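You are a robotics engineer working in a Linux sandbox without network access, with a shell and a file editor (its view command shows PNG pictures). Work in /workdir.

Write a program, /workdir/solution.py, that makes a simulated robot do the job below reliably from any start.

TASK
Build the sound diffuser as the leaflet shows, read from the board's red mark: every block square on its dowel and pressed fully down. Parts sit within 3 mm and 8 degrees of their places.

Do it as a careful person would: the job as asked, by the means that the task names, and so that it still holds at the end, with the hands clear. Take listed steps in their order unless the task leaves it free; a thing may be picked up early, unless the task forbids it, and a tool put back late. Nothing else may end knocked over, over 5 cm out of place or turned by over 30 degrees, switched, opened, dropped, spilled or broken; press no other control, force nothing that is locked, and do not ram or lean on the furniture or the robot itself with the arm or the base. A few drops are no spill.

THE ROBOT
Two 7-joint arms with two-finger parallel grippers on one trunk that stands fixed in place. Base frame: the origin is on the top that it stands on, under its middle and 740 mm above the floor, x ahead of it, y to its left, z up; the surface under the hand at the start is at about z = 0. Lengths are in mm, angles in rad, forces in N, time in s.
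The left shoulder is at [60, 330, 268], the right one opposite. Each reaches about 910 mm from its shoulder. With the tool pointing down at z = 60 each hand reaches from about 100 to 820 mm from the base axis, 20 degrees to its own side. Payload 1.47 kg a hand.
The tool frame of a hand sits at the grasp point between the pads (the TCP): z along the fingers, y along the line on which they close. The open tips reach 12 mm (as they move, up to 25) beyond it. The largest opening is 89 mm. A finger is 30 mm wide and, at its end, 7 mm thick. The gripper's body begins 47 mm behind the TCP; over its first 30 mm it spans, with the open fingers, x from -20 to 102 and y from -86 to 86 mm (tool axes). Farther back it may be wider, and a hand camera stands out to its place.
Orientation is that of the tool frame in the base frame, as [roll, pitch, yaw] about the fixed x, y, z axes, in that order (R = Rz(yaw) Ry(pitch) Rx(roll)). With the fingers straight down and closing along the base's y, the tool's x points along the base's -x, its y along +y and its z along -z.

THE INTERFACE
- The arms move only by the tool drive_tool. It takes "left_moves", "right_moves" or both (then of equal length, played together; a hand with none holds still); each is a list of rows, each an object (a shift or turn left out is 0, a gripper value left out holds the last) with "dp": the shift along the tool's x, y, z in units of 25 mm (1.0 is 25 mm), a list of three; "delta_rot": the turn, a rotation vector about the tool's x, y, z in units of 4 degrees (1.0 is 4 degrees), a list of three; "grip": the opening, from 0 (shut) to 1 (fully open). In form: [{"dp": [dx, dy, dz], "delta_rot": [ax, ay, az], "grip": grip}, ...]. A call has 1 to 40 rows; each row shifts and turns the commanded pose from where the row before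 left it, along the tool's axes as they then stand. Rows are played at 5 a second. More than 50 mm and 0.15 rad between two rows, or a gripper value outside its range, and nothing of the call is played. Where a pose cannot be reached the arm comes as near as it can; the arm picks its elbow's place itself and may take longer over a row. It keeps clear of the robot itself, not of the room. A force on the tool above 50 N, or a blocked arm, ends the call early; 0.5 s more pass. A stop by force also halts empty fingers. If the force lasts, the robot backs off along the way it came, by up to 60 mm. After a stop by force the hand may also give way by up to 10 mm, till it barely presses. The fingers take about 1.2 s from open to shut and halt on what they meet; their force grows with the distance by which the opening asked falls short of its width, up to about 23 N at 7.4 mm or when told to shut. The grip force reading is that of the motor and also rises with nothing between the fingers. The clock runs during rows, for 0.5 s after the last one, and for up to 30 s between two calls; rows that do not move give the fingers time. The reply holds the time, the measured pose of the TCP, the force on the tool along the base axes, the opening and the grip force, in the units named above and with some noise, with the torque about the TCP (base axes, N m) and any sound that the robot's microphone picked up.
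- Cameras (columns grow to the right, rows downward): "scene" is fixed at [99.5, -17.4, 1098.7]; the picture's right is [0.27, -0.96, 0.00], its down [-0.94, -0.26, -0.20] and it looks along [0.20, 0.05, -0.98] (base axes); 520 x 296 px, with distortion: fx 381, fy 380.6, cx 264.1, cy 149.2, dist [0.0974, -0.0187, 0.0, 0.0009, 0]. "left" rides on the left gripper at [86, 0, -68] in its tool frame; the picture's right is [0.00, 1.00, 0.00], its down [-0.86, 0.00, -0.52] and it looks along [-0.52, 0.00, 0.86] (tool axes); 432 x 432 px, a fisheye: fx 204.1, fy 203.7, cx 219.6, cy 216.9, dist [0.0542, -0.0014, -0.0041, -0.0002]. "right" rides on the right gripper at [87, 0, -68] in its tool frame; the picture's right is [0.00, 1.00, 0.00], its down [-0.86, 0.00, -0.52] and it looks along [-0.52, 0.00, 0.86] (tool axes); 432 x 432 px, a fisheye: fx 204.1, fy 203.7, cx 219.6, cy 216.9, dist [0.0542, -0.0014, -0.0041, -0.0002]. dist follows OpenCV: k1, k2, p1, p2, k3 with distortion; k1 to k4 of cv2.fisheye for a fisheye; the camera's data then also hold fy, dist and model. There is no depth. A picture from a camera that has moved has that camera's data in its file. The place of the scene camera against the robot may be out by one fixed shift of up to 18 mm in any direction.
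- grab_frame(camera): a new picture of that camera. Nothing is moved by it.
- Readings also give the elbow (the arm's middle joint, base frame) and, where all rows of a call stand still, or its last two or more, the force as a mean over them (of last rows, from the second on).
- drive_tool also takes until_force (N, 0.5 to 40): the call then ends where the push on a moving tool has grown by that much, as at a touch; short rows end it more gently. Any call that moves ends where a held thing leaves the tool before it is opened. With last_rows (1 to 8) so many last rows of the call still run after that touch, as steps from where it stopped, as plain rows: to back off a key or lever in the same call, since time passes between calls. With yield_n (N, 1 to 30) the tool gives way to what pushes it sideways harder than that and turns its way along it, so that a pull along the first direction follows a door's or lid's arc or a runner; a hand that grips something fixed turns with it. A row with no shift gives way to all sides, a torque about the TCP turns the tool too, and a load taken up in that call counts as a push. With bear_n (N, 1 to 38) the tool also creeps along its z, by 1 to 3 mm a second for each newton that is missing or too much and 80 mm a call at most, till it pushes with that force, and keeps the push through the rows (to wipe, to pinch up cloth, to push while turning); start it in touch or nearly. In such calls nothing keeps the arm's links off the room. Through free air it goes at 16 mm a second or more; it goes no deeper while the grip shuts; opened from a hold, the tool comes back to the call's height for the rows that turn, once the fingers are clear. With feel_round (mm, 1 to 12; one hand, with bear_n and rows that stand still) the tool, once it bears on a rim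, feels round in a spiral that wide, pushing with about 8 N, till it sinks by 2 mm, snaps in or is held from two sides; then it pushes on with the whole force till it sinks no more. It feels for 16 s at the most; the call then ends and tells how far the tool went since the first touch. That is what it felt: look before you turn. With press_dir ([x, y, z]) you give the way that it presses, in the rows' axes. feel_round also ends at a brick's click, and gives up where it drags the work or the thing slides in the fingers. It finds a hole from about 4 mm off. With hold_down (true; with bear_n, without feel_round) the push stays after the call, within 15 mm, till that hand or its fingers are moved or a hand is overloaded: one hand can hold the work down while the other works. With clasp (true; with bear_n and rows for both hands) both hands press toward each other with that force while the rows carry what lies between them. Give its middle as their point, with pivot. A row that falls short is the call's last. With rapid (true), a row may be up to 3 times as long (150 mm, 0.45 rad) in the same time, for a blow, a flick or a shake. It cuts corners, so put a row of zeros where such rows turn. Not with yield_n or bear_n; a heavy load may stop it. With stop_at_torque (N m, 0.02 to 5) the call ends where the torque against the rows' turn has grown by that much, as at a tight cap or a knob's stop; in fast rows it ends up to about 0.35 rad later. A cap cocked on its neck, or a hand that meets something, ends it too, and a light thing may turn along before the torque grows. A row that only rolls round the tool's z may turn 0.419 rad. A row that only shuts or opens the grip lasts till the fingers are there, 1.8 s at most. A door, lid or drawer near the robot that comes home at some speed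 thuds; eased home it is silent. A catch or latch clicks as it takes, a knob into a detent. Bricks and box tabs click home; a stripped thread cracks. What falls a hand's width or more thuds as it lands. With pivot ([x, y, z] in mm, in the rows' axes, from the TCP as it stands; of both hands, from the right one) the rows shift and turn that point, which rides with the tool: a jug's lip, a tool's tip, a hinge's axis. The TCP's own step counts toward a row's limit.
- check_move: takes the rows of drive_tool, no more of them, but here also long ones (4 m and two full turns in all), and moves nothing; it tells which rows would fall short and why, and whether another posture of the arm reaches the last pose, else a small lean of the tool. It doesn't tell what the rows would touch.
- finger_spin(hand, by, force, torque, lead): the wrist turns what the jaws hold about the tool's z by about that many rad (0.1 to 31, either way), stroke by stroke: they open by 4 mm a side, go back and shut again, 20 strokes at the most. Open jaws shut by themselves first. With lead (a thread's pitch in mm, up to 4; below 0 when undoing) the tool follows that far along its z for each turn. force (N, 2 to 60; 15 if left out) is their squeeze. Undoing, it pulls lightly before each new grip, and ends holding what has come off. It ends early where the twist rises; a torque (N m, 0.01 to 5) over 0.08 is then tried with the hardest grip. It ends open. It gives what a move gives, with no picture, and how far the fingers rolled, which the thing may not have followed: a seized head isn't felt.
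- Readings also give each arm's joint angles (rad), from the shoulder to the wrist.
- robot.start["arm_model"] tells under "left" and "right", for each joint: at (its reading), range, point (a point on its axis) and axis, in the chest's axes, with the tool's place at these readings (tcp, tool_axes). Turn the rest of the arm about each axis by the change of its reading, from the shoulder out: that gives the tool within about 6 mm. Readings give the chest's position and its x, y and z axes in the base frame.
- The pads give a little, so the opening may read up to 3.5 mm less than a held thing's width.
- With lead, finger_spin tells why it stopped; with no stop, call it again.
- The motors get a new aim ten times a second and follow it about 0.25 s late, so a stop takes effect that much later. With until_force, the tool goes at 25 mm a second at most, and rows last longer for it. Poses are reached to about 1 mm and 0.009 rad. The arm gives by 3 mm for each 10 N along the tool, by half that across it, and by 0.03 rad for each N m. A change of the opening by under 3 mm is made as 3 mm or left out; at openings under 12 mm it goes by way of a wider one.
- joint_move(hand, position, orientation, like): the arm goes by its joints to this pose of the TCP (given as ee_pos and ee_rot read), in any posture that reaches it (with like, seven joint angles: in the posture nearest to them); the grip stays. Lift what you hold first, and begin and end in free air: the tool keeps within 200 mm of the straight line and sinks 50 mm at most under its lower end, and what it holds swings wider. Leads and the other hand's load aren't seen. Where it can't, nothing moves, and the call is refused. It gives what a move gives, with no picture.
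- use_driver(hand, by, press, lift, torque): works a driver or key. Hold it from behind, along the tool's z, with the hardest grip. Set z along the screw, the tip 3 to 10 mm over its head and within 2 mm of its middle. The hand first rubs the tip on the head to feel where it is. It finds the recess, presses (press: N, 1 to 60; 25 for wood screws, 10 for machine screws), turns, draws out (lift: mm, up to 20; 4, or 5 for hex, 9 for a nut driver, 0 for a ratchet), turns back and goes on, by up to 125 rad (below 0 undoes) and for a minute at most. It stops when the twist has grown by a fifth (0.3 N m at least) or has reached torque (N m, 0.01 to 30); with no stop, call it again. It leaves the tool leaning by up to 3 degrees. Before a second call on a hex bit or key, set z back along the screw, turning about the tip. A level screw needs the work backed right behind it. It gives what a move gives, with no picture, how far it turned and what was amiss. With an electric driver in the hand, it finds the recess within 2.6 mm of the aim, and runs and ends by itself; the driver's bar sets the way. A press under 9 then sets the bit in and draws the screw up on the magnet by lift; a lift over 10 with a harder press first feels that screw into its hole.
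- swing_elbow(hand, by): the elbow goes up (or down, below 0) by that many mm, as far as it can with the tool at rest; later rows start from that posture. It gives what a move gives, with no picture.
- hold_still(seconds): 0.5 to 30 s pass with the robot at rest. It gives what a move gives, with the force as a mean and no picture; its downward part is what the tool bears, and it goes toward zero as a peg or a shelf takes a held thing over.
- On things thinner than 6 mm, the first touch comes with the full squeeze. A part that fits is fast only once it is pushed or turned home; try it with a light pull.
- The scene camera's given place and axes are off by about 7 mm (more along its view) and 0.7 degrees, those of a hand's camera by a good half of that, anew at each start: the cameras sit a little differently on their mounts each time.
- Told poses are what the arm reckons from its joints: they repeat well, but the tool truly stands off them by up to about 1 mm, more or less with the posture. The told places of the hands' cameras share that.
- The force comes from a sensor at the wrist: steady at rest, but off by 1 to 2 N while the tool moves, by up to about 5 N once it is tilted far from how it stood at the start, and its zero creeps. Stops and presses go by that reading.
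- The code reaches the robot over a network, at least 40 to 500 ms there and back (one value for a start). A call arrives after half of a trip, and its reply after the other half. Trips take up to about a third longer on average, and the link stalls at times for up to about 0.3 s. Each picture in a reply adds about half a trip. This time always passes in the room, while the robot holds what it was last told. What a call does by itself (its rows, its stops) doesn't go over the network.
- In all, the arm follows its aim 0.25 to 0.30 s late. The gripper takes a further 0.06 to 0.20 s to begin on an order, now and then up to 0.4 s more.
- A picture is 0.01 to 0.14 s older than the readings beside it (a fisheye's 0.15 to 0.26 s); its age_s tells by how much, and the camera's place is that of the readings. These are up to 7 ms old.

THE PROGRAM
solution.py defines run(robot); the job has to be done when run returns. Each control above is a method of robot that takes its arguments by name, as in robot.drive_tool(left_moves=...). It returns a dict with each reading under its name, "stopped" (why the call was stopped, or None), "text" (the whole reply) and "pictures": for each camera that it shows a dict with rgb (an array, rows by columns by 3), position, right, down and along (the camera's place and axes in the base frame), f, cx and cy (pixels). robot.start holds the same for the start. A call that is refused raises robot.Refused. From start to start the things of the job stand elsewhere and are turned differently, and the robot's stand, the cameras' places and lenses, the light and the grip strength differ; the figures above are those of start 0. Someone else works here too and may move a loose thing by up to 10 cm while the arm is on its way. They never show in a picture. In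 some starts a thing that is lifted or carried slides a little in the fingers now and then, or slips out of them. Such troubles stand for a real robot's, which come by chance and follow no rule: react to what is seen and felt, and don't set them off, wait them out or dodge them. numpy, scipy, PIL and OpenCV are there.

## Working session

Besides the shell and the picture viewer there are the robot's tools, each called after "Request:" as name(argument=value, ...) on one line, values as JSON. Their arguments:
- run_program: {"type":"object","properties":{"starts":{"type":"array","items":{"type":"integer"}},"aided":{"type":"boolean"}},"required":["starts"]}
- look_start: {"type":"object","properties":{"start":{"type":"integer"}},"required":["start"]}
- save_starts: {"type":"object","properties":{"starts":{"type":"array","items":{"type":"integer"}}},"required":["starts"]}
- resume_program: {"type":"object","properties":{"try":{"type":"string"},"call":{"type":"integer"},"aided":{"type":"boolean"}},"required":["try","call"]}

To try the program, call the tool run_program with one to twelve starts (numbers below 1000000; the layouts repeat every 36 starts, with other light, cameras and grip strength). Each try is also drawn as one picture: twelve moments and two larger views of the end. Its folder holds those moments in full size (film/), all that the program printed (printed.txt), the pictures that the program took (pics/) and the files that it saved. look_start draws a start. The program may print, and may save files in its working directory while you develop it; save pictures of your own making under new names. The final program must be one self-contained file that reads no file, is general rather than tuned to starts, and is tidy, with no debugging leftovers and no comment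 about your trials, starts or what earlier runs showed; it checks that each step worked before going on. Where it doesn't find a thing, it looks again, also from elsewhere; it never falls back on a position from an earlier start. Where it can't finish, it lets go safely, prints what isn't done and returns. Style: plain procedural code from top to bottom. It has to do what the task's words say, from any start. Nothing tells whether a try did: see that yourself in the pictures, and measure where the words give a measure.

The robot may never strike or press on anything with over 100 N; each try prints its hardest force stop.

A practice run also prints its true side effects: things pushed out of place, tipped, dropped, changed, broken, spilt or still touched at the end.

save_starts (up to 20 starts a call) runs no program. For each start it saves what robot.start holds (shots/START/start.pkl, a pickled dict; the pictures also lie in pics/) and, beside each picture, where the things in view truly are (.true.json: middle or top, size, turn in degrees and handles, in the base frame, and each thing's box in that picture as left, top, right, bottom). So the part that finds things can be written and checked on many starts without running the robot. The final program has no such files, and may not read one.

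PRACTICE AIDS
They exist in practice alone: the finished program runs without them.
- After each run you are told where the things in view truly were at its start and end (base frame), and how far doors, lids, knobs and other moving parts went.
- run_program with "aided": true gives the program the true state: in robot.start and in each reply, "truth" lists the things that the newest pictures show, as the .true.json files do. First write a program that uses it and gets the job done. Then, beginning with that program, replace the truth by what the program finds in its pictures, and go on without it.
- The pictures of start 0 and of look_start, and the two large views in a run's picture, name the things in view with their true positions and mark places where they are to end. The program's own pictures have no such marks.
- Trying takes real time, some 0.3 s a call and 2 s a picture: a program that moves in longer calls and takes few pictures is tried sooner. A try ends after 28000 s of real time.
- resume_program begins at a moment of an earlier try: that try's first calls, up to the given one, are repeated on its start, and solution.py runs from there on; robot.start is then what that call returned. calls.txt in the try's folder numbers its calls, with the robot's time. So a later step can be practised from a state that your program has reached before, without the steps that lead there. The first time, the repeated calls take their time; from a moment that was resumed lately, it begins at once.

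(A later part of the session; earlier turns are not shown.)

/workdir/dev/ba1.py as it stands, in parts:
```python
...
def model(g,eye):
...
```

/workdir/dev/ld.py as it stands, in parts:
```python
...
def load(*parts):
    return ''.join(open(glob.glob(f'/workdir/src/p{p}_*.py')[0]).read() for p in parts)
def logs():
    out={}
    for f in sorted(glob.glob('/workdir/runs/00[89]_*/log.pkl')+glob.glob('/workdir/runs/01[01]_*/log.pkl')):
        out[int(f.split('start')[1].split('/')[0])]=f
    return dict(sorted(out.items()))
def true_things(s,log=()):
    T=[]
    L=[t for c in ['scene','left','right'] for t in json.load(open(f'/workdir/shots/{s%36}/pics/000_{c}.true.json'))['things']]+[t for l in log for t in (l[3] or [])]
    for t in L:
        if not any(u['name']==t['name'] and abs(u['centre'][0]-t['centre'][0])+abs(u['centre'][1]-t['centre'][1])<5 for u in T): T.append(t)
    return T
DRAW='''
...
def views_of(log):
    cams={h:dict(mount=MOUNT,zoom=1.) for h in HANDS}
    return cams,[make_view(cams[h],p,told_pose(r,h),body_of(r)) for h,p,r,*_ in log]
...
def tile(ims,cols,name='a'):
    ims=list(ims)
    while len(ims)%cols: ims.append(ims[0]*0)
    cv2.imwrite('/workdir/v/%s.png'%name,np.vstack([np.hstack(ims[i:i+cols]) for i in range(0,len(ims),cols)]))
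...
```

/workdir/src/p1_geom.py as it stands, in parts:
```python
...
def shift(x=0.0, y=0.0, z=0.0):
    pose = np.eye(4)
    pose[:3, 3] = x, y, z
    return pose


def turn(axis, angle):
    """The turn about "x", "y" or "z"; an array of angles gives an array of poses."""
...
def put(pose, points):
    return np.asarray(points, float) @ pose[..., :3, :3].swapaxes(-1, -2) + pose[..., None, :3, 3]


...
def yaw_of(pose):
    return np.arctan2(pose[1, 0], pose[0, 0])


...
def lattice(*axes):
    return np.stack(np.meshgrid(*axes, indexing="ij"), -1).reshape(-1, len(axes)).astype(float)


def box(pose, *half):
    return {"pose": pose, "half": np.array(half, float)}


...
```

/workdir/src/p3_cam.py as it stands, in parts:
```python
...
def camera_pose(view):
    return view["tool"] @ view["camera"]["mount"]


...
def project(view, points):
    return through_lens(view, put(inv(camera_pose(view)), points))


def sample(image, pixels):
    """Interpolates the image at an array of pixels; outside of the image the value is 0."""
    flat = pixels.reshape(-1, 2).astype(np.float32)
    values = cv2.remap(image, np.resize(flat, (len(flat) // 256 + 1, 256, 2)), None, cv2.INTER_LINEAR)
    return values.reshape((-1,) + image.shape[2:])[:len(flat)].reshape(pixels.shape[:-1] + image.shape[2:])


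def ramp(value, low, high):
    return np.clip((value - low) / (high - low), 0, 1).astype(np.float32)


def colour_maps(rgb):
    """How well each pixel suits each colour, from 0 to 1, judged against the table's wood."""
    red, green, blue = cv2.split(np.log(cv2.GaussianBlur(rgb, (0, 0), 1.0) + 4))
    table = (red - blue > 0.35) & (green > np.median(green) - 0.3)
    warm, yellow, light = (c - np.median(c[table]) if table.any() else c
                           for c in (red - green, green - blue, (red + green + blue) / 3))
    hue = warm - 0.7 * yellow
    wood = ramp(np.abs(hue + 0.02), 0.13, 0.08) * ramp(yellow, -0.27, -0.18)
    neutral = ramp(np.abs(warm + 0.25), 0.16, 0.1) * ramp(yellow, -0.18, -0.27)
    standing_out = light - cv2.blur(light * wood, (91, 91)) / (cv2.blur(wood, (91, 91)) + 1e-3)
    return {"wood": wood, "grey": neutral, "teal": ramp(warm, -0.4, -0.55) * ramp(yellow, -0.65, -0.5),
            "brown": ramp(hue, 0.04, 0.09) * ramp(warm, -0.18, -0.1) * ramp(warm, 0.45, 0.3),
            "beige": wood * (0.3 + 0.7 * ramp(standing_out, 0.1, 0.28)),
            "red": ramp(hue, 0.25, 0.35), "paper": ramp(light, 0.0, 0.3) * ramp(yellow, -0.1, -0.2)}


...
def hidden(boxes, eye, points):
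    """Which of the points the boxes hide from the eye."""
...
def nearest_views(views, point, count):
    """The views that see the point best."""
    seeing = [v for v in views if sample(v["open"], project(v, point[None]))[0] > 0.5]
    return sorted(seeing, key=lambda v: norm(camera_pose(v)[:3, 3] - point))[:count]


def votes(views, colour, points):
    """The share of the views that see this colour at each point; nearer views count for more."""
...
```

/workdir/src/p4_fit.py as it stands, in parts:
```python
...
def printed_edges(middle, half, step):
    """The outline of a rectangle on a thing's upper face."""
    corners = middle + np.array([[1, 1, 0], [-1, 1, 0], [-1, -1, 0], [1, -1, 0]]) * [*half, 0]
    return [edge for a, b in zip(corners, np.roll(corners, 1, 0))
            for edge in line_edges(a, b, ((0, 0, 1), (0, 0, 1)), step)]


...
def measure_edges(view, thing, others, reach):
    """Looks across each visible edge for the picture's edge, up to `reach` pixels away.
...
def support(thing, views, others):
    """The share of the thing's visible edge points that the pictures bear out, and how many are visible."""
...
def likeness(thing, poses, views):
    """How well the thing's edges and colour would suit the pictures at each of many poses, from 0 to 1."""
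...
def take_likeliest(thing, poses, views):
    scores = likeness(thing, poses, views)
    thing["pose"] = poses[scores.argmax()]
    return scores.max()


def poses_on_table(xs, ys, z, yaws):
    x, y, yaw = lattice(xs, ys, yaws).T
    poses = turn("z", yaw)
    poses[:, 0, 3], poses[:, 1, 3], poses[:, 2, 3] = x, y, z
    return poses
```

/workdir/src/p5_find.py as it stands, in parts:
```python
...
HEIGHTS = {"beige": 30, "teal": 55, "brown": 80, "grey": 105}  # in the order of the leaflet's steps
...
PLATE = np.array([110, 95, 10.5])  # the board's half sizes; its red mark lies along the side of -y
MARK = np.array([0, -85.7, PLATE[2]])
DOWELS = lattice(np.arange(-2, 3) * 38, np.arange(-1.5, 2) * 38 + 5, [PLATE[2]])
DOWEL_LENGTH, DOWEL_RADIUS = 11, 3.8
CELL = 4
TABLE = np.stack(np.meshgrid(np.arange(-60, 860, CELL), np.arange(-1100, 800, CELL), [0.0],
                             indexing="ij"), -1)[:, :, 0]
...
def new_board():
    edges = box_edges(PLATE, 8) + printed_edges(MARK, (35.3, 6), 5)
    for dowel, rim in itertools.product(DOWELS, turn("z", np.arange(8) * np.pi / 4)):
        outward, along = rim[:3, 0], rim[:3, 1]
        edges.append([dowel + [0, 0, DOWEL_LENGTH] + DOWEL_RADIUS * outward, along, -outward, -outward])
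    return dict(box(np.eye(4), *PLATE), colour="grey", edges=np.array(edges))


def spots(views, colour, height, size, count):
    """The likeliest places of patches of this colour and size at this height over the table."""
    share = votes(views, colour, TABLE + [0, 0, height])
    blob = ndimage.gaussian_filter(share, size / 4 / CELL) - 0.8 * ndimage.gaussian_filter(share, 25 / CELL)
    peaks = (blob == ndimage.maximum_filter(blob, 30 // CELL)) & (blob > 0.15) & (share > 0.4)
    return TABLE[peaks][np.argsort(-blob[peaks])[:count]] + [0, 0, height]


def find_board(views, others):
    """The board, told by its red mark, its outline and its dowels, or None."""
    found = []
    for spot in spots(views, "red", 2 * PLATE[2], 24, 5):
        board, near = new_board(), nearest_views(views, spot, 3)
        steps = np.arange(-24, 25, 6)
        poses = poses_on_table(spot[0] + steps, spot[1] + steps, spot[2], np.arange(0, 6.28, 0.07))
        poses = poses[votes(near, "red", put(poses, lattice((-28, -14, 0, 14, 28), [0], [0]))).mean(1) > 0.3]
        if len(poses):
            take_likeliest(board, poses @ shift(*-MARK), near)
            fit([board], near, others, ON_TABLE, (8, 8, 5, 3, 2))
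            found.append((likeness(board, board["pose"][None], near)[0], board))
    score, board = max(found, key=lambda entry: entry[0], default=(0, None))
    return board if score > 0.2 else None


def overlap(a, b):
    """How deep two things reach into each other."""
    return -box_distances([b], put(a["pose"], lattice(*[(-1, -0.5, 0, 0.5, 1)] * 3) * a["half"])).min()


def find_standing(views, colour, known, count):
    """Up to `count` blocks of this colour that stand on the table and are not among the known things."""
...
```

View /workdir/v/a.png

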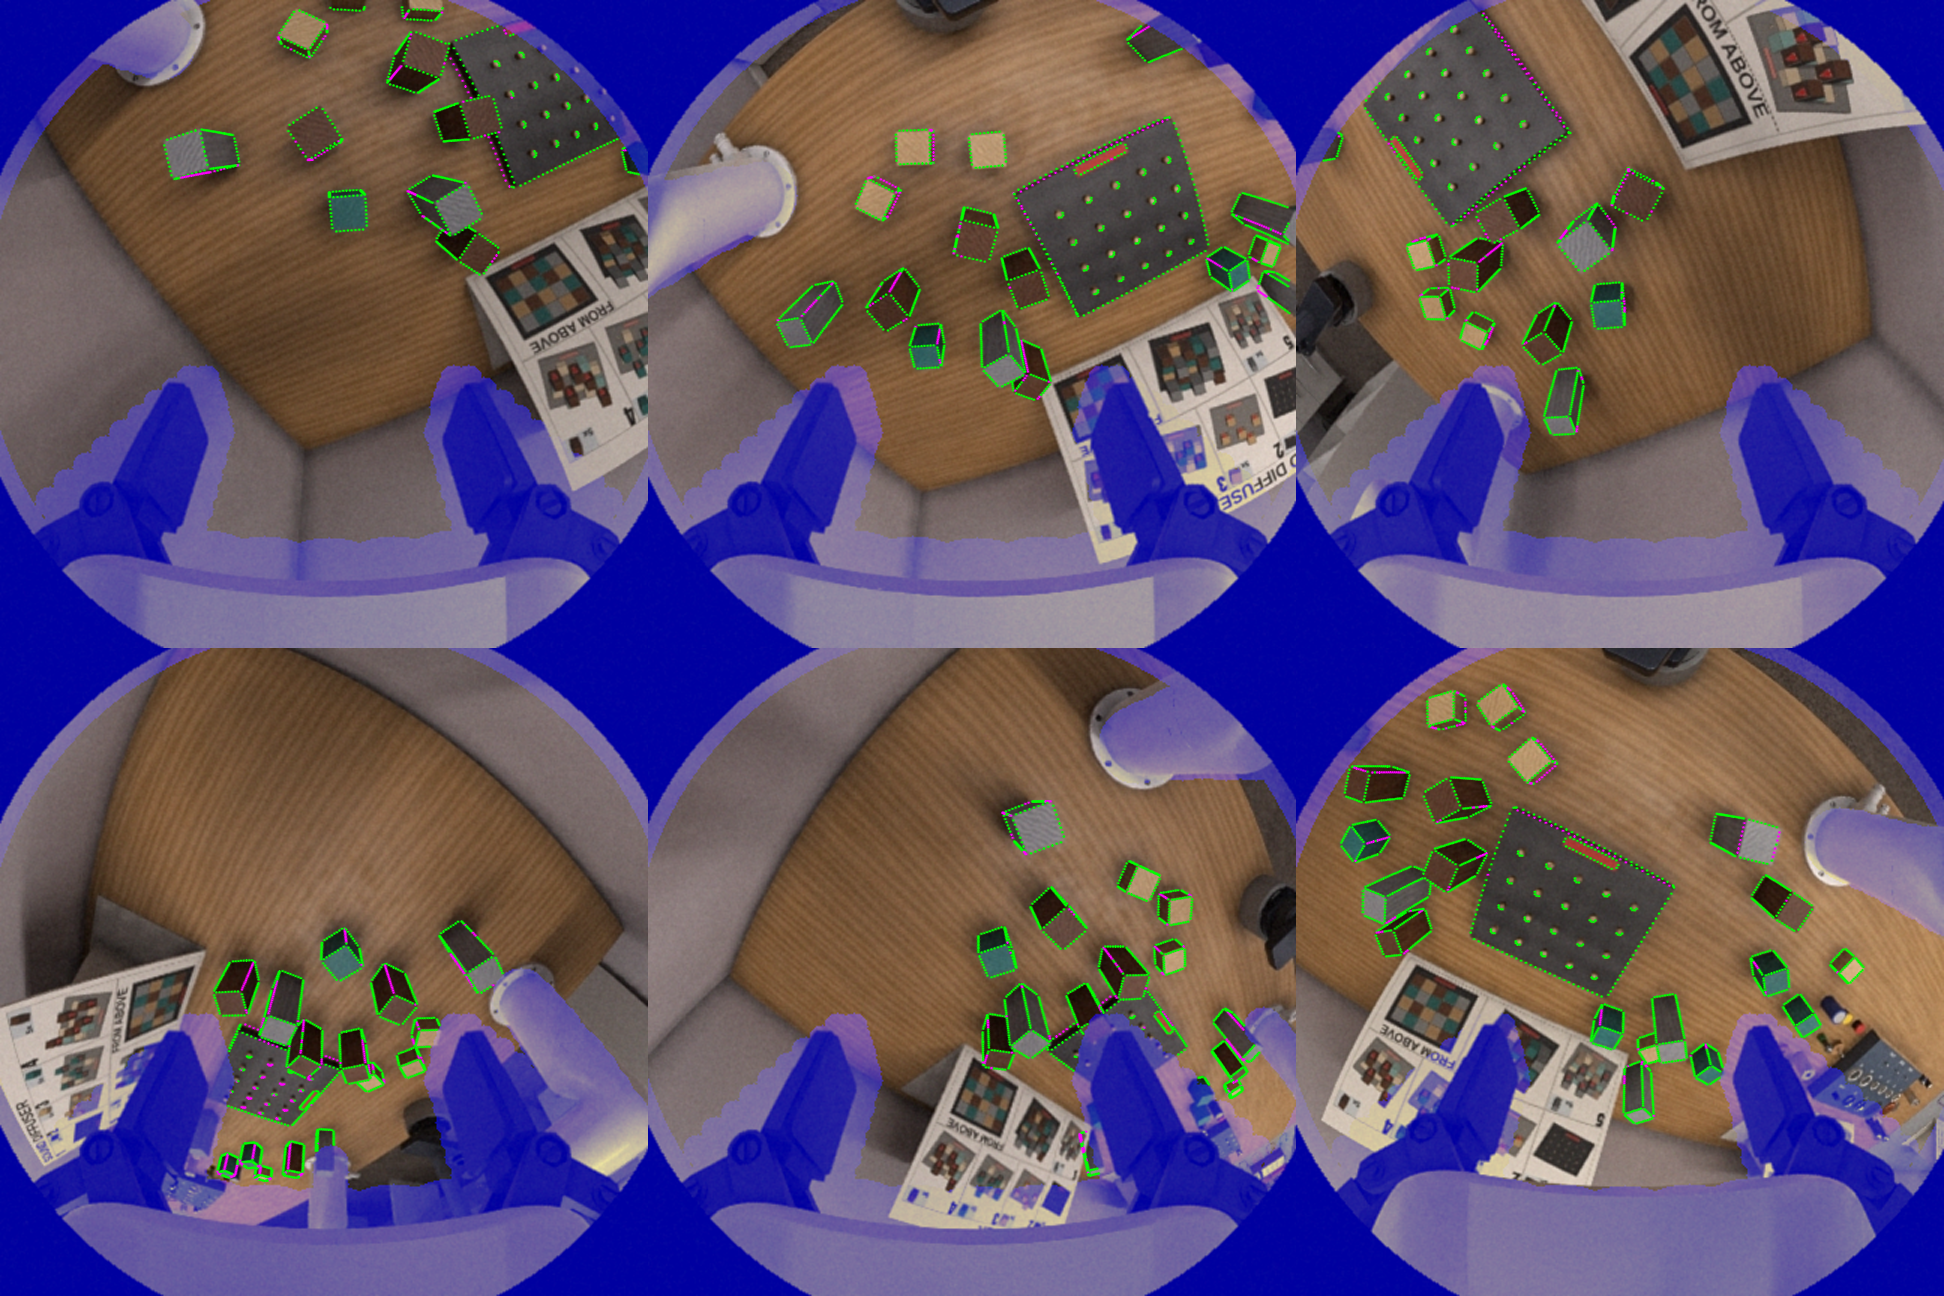

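```bash
cd /workdir/dev && cat > leaf2.py <<'EOF'
from ld import *
exec(load(1,2,3,4,5)+DRAW)
out=[]
for s,(x,y,yaw) in {43:(490,-305,0),40:(510,115,-.09),36:(535,50,0),49:(535,60,0)}.items():
    log=pickle.load(open(logs()[s],'rb')); cams,V=views_of(log); B=find_board(V,[])
    th=[B]+find_standing(V,'teal',[B],5); fit(th,V,th,ON_TABLE,(8,8,5,3,2,2),list(cams.values()))
    L=box(shift(x,y,0)@turn('z',yaw-np.pi/2)@turn('x',np.radians(62))@shift(0,150,0),210,150,0); L['edges']=np.array(printed_edges(np.zeros(3),(210,150),10))
    near=sorted(V,key=lambda v:norm(camera_pose(v)[:3,3]-L['pose'][:3,3]))[:7]
    for it in range(3):
        fit([L],near,th,ANYHOW*3,(12,8,5,3,2) if it==0 else (3,2))
        off=[]
        for d in ([1,0],[-1,0],[0,1],[0,-1]):
            E=L['edges'][abs(L['edges'][:,0,:2]@d-abs(L['half'][:2]@d))<1e-6]; t=dict(L,edges=E); a=[]
            for v in near:
                P,n,o,c=measure_edges(v,t,th,3); a+=list(o/((project(v,P+L['pose'][:3,:2]@d)-project(v,P))*n).sum(1))
            off.append(np.median(a))
        L['half'][:2]+=np.reshape(off,(2,2)).mean(1); L['edges']=np.array(printed_edges(np.zeros(3),L['half'][:2],10))
    print(s,L['half'],put(L['pose'],[[0,-L['half'][1],0]]),Rotation.from_matrix(L['pose'][:3,:3]).as_euler('xyz',degrees=True),support(L,near,th))
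    G=put(L['pose'],lattice(np.arange(0,225,.25),np.arange(0,-165,-.25),[0])).reshape(900,660,3).transpose(1,0,2)
    a=w=0
    for v in nearest_views(V,G[360,500],3):
        uv=project(v,G); o=sample(v['open'],uv)[...,None]; a=a+o*sample(v['lens']['rgb'],uv); w=w+o
    im=np.ascontiguousarray((a/(w+1e-6))[...,::-1].astype(np.uint8))
    for a in range(0,900,40):
        for b in range(0,660,40): cv2.circle(im,(a,b),2 if a%200==0 and b%200==0 else 1,(0,255,0),-1)
    out.append(im)
tile(out,2)
EOF
python3 leaf2.py
```

```text
43 [207.98 152.3    0.  ] [[ 488.19 -302.01    0.62]] [ 59.54   0.13 -89.04] (np.float64(0.45993031358885017), 574)
40 [210.62 150.78   0.  ] [[507.76 123.89   5.19]] [ 60.09  -0.01 -95.74] (np.float64(0.99800796812749), 502)
36 [210.28 150.68   0.  ] [[534.79  59.93   4.82]] [ 60.09  -0.11 -89.93] (np.float64(0.9582463465553236), 479)
49 [210.32 150.42   0.  ] [[534.3   61.36   5.81]] [ 59.89  -0.22 -90.07] (np.float64(0.9772727272727273), 484)
```

View /workdir/v/a.png

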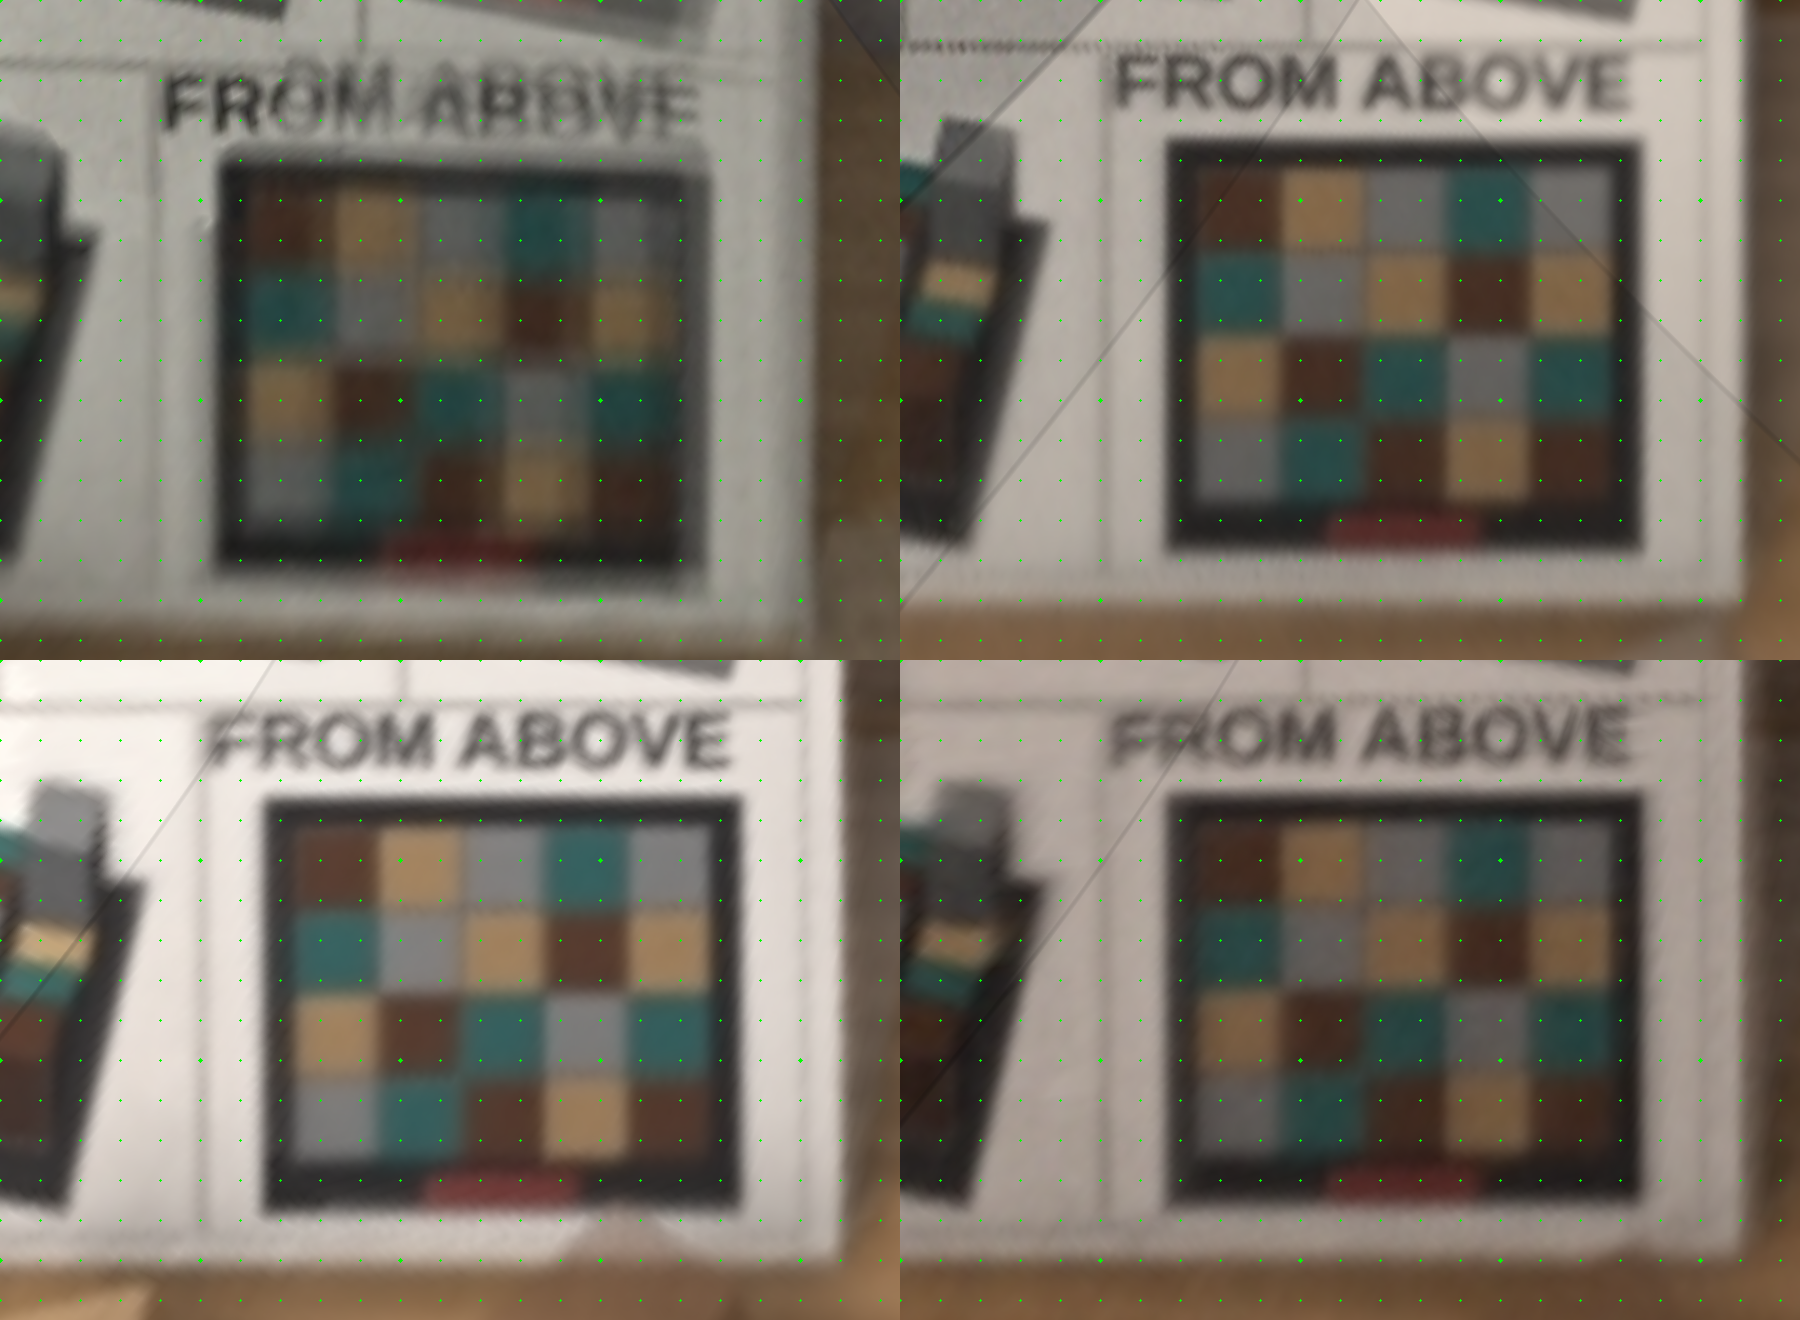

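```bash
cd /workdir/src && python3 - <<'EOF'
s=open('p5_find.py').read()
s=s.replace('''CELL = 4
''','''SHEET = np.array([210, 150, 0])  # the leaflet's half sizes
PLAN, PLAN_SCALE = np.array([126, -86.2, 0]), np.array([0.543, 0.543, 0])  # its drawing "from above"
CELL = 4
''')
s=s.replace('''    return dict(box(np.eye(4), *PLATE), colour="grey", edges=np.array(edges))
''','''    return dict(box(shift(z=PLATE[2]), *PLATE), colour="grey", edges=np.array(edges), mark=MARK)


def new_leaflet():
    edges = printed_edges(np.zeros(3), SHEET[:2], 20) + printed_edges(PLAN, (PLAN_SCALE * PLATE)[:2], 5)
    return dict(box(shift(z=135) @ turn("x", np.pi / 3), *SHEET), colour="grey", edges=np.array(edges),
                mark=PLAN + PLAN_SCALE * MARK)
''')
a=s.index('def find_board'); b=s.index('def overlap')
s=s[:a]+'''def find_by_mark(views, model, others):
    """The board or the leaflet, told by its red mark and its edges, or None."""
    found = []
    mark = put(model["pose"], [model["mark"]])[0]
    for spot in spots(views, "red", mark[2], 16, 8):
        thing, near = dict(model), nearest_views(views, spot, 3)
        steps = np.arange(-24, 25, 6)
        poses = poses_on_table(spot[0] + steps, spot[1] + steps, spot[2], np.arange(0, 6.28, 0.07))
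        redness = votes(near, "red", put(poses, lattice(np.arange(-30, 31, 10), [0], [0]))).mean(1)
        take_likeliest(thing, poses[np.argsort(-redness)[:400]] @ shift(*-mark) @ model["pose"], near)
        fit([thing], near, others, ON_TABLE, (8, 8, 5, 5, 3, 2))
        found.append((likeness(thing, thing["pose"][None], near)[0], thing))
    score, thing = max(found, key=lambda entry: entry[0], default=(0, None))
    return thing if score > 0.2 else None


def read_pattern(views, leaflet, others):
    """The colour that the leaflet shows for each dowel, or None if it can't be read without doubt."""
    names = list(HEIGHTS)
    cells = PLAN + PLAN_SCALE * (DOWELS[:, None] + lattice((-7, 0, 7), (-7, 0, 7), [0]))
    points = put(leaflet["pose"], cells.reshape(-1, 3))
    shares = np.zeros((len(DOWELS), len(names)))
    for view in nearest_views(views, points.mean(0), 4):
        pixels = project(view, points)
        shown = sample(view["open"], pixels) * ~hidden(others, camera_pose(view)[:3, 3], points)
        for k, name in enumerate(names):
            colour = sample(view["wood" if name == "beige" else name], pixels)
            shares[:, k] += (shown * colour).reshape(len(DOWELS), -1).mean(1)
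    pattern = [names[k] for k in shares.argmax(1)]
    clear = (shares.max(1) > 0.6 * shares.sum(1) + 0.1).all()
    return pattern if clear and all(pattern.count(name) == 5 for name in names) else None


def unexplained(view, things, margin):
    """The view with the things' outlines, widened by `margin` mm, taken out of its open part."""
    rest = view["open"].copy()
    for thing in things:
        corners = lattice(*[(-1, -0.5, 0, 0.5, 1)] * 3) * (thing["half"] + margin)
        pixels = project(view, put(thing["pose"], corners))
        cv2.fillConvexPoly(rest, cv2.convexHull(pixels.round().astype(np.int32)), 0)
    return dict(view, open=rest)


def table_ends(views):
    """The x and the y at which the table's wood ends at the back wall and at the right wall."""
    wood = votes(views, "wood", TABLE) > 0.5
    return TABLE[wood.sum(1) > 120 / CELL, 0, 0].max(), TABLE[0, wood.sum(0) > 250 / CELL, 1].min()


def find_clutter(views, known):
    """Points that fill whatever else stands on the table."""
    views = [dict(unexplained(view, known, 5), strange=1 - view["wood"]) for view in views]
    layers = [TABLE[TABLE[..., 0] > 0] - [0, 0, 4]]
    for _ in range(12):
        points = layers[-1] + [0, 0, 8]
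        layers.append(points[votes(views, "strange", points) > 0.7])
    return np.vstack(layers[1:])


'''+s[b:]
open('p5_find.py','w').write(s)
s=open('p3_cam.py').read()
s=s.replace(''', "paper": ramp(light, 0.0, 0.3) * ramp(yellow, -0.1, -0.2)}''','}')
open('p3_cam.py','w').write(s)
EOF
cd ../dev; cat > f3.py <<'EOF'
from ld import *
exec(load(1,2,3,4,5)+DRAW)
ims=[]; out={}
for s,f in logs().items():
    if sys.argv[1:] and str(s) not in sys.argv[1:]: continue
    log=pickle.load(open(f,'rb')); T=true_things(s,log); t0=time.time()
    cams,V=views_of(log)
    B=find_by_mark(V,new_board(),[]); t1=time.time()
    th=[B]+find_standing(V,'teal',[B],5)
    fit(th,V,th,ON_TABLE,(8,8,5,3,2),list(cams.values()))
    L=find_by_mark(V,new_leaflet(),[])
    th=[B]
    for c in HEIGHTS: th+=find_standing(V,c,th+[L],5)
    fit(th,V,th,ON_TABLE,(3,2,1.5,1.5),list(cams.values())); t2=time.time()
    pat=read_pattern(V,L,th); e=table_ends(V)
    room=[box(L['pose']@shift(z=-90),212,152,90),box(shift(0,0,40),50,50,40),box(shift(-22,0,100),93,30,15)]
    C=find_clutter(V,th+room); C=C[(C[:,0]<e[0]-10)&(C[:,1]>e[1]+10)]
    print(s,likeness(L,L['pose'][None],V),L['pose'][:3,3],round(np.degrees(yaw_of(L['pose']))),pat and ''.join(p[1] if p[0]=='b' else p[0] for p in pat),e,len(C),np.diff([t0,t1,t2,time.time()]).round(1))
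    im=np.dstack([votes(V,'wood',TABLE)*120]*3).astype(np.uint8)
    for p in C: im[int((p[0]+60)/4),int((p[1]+1100)/4)]=(0,255-2.5*p[2],255)
    im=np.ascontiguousarray(im[::-1,::-1]); cv2.putText(im,str(s),(400,20),0,.6,(0,255,255),2); ims.append(im)
    out[s]=(th,L,pat,e,C,log[-1][2])
tile(ims,4); pickle.dump(out,open('worlds.pkl','wb'))
EOF
python3 f3.py | sed 's/np.float64//g'
```

```text
36 [0.59] [609.99  60.33 135.  ] -90 getrtrgertegegrtrteg ((748.0), (-544.0)) 27804 [0.8 2.6 0.4]
37 [0.54] [ 611.48 -139.71  135.  ] -90 getrtrgertegegrtrteg ((748.0), (-744.0)) 86110 [0.8 2.8 0.4]
38 [0.57] [ 611.6  -139.49  135.  ] -90 getrtrgertegegrtrteg ((748.0), (-744.0)) 85444 [0.8 2.9 0.4]
39 [0.53] [610.44 -64.99 135.  ] -90 None ((748.0), (-644.0)) 58221 [0.9 2.8 0.3]
40 [0.52] [585.91 114.88 135.  ] -97 getrtrgertegegrtrteg ((748.0), (-496.0)) 15927 [0.7 2.7 0.4]
41 [0.51] [ 611.6  -340.71  135.  ] -90 getrtrgertegegrtrteg ((748.0), (-944.0)) 118718 [0.9 3.1 0.4]
42 [0.54] [ 610.96 -339.68  135.  ] -90 getrtrgertegegrtrteg ((744.0), (-944.0)) 120973 [1.  3.1 0.4]
43 [0.57] [ 560.82 -291.    135.  ] -90 getrtrgertegegrtrteg ((696.0), (-896.0)) 115853 [0.9 3.1 0.5]
44 [0.49] [ 611.45 -339.32  135.  ] -90 getrtrgertegegrtrteg ((748.0), (-944.0)) 118377 [0.9 2.9 0.4]
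45 [0.59] [597.76  54.15 135.  ] -90 getrtrgertegegrtrteg ((748.0), (-544.0)) 27119 [0.8 2.7 0.4]
46 [0.53] [611.08 -40.45 135.  ] -90 getrtrgertegegrtrteg ((752.0), (-644.0)) 52997 [0.9 2.7 0.3]
47 [0.54] [611.55  62.26 135.  ] -90 getrtrgertegegrtrteg ((748.0), (-544.0)) 30654 [0.8 2.7 0.3]
48 [0.6] [603.    57.78 135.  ] -89 getrtrgertegegrtrteg ((748.0), (-544.0)) 29597 [0.8 2.7 0.4]
49 [0.59] [610.12  61.97 135.  ] -90 getrtrgertegegrtrteg ((748.0), (-544.0)) 27681 [0.9 3.  0.4]
66 [0.62] [ 609.72 -439.69  135.  ] -90 getrtrgertegegrtrteg ((748.0), (-960.0)) 123429 [0.9 2.7 0.4]
```

View /workdir/v/a.png

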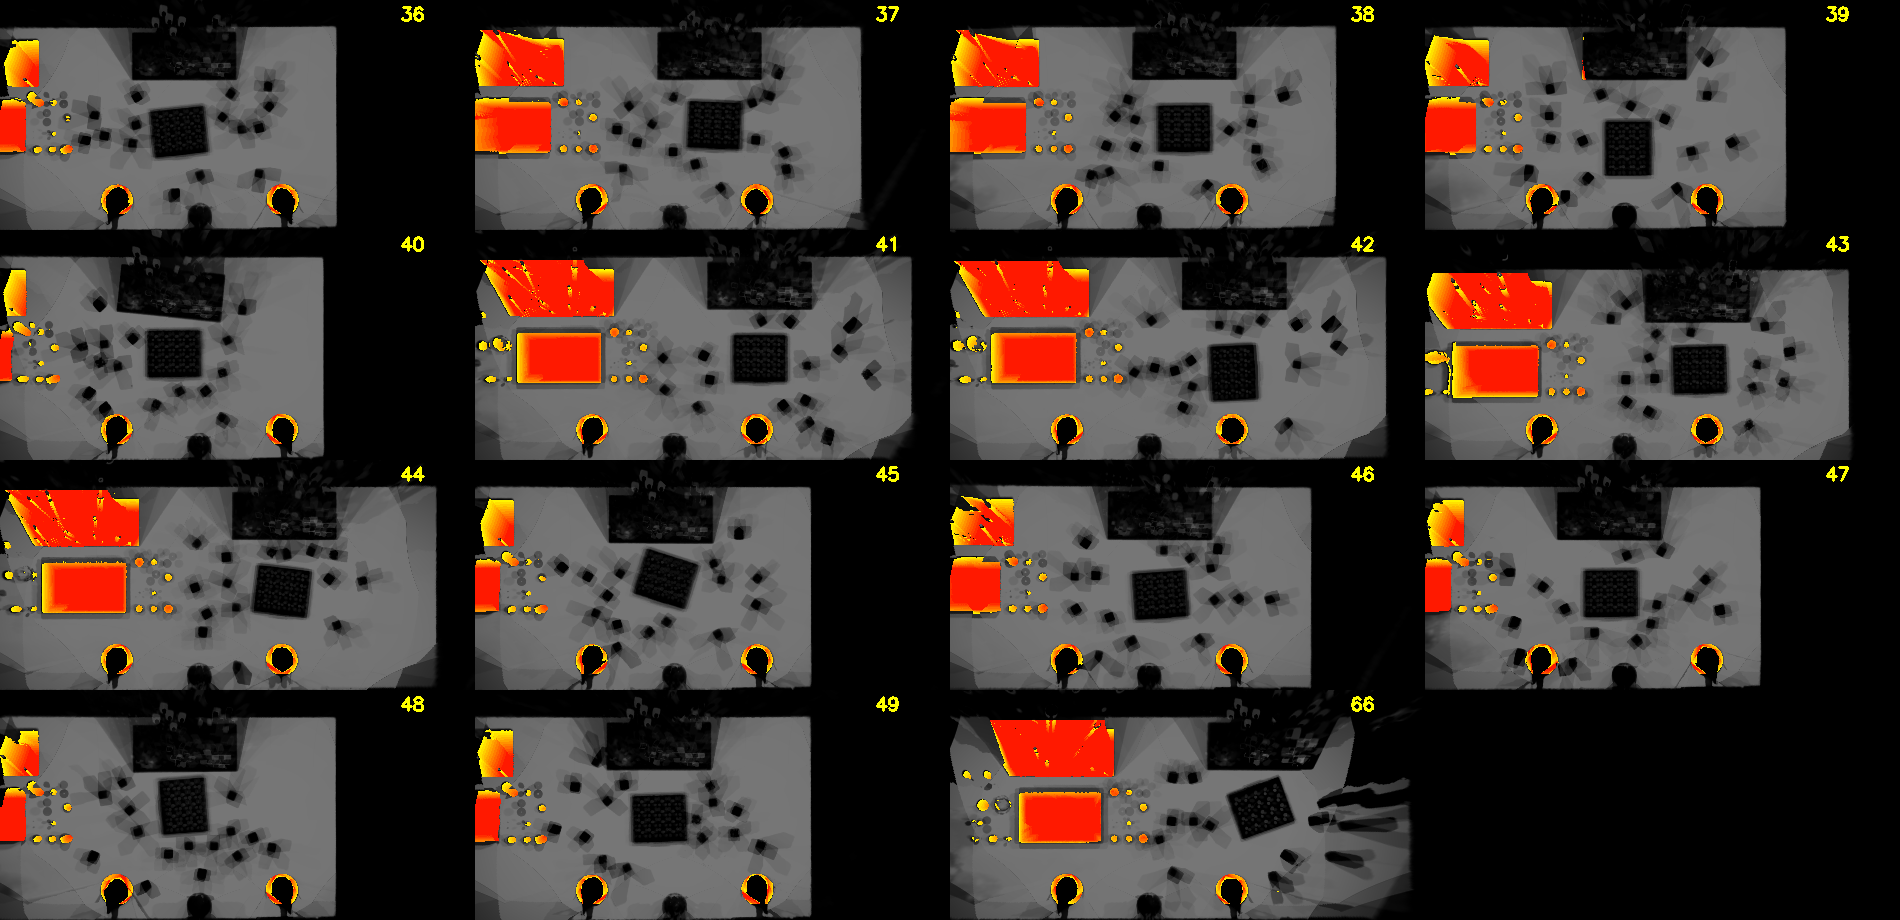

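```bash
cd /workdir/src && python3 - <<'EOF'
s=open('p5_find.py').read()
s=s.replace('''        redness = votes(near, "red", put(poses, lattice(np.arange(-30, 31, 10), [0], [0]))).mean(1)
        take_likeliest(thing, poses[np.argsort(-redness)[:400]] @ shift(*-mark) @ model["pose"], near)
''','''        redness = votes(near, "red", put(poses, lattice(np.arange(-30, 31, 10), [0], [0]) * model["scale"]))
        take_likeliest(thing, poses[np.argsort(-redness.mean(1))[:400]] @ shift(*-mark) @ model["pose"], near)
''').replace("steps = np.arange(-24, 25, 6)",'steps = np.arange(-24, 25, 4) * model["scale"]').replace("mark=MARK)","mark=MARK, scale=1)").replace("mark=PLAN + PLAN_SCALE * MARK)","mark=PLAN + PLAN_SCALE * MARK, scale=PLAN_SCALE[0])")
a=s.index('def find_clutter')
s=s[:a]+'''def find_clutter(views, known, ground):
    """Points that fill whatever else stands on these points of the table."""
    views = [unexplained(view, known, 5) for view in views]
    for view in views:
        edgy = ramp(norm(view["directions"], axis=2), 0.3, 0.5)
        view["strange"] = cv2.dilate(np.maximum(1 - view["wood"], edgy) * view["open"], np.ones((3, 3)))
    layers = []
    for height in range(4, 280, 8):
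        share = votes(views, "strange", ground + [0, 0, height])
        layers.append(ground[share > 0.7] + [0, 0, height])
        ground = ground[share > (0.3 if height < 30 else 0.7)]
    return np.vstack(layers)


'''
open('p5_find.py','w').write(s)
s=open('../dev/f3.py').read()
s=s.replace("C=find_clutter(V,th+room); C=C[(C[:,0]<e[0]-10)&(C[:,1]>e[1]+10)]","room+=[box(shift(60,y,8),64,64,8) for y in (-330,330)]; G=TABLE.reshape(-1,3); C=find_clutter(V,th+room,G[(G[:,0]>0)&(G[:,0]<e[0]-20)&(G[:,1]>e[1]+20)&(norm(G-B['pose'][:3,3],axis=1)<700)])")
open('../dev/f3.py','w').write(s)
EOF
cd ../dev; python3 f3.py | sed 's/np.float64//g'
```

```text
Traceback (most recent call last):
  File "/workdir/dev/f3.py", line 9, in <module>
    th=[B]+find_standing(V,'teal',[B],5)
           ^^^^^^^^^^^^^
NameError: name 'find_standing' is not defined
```

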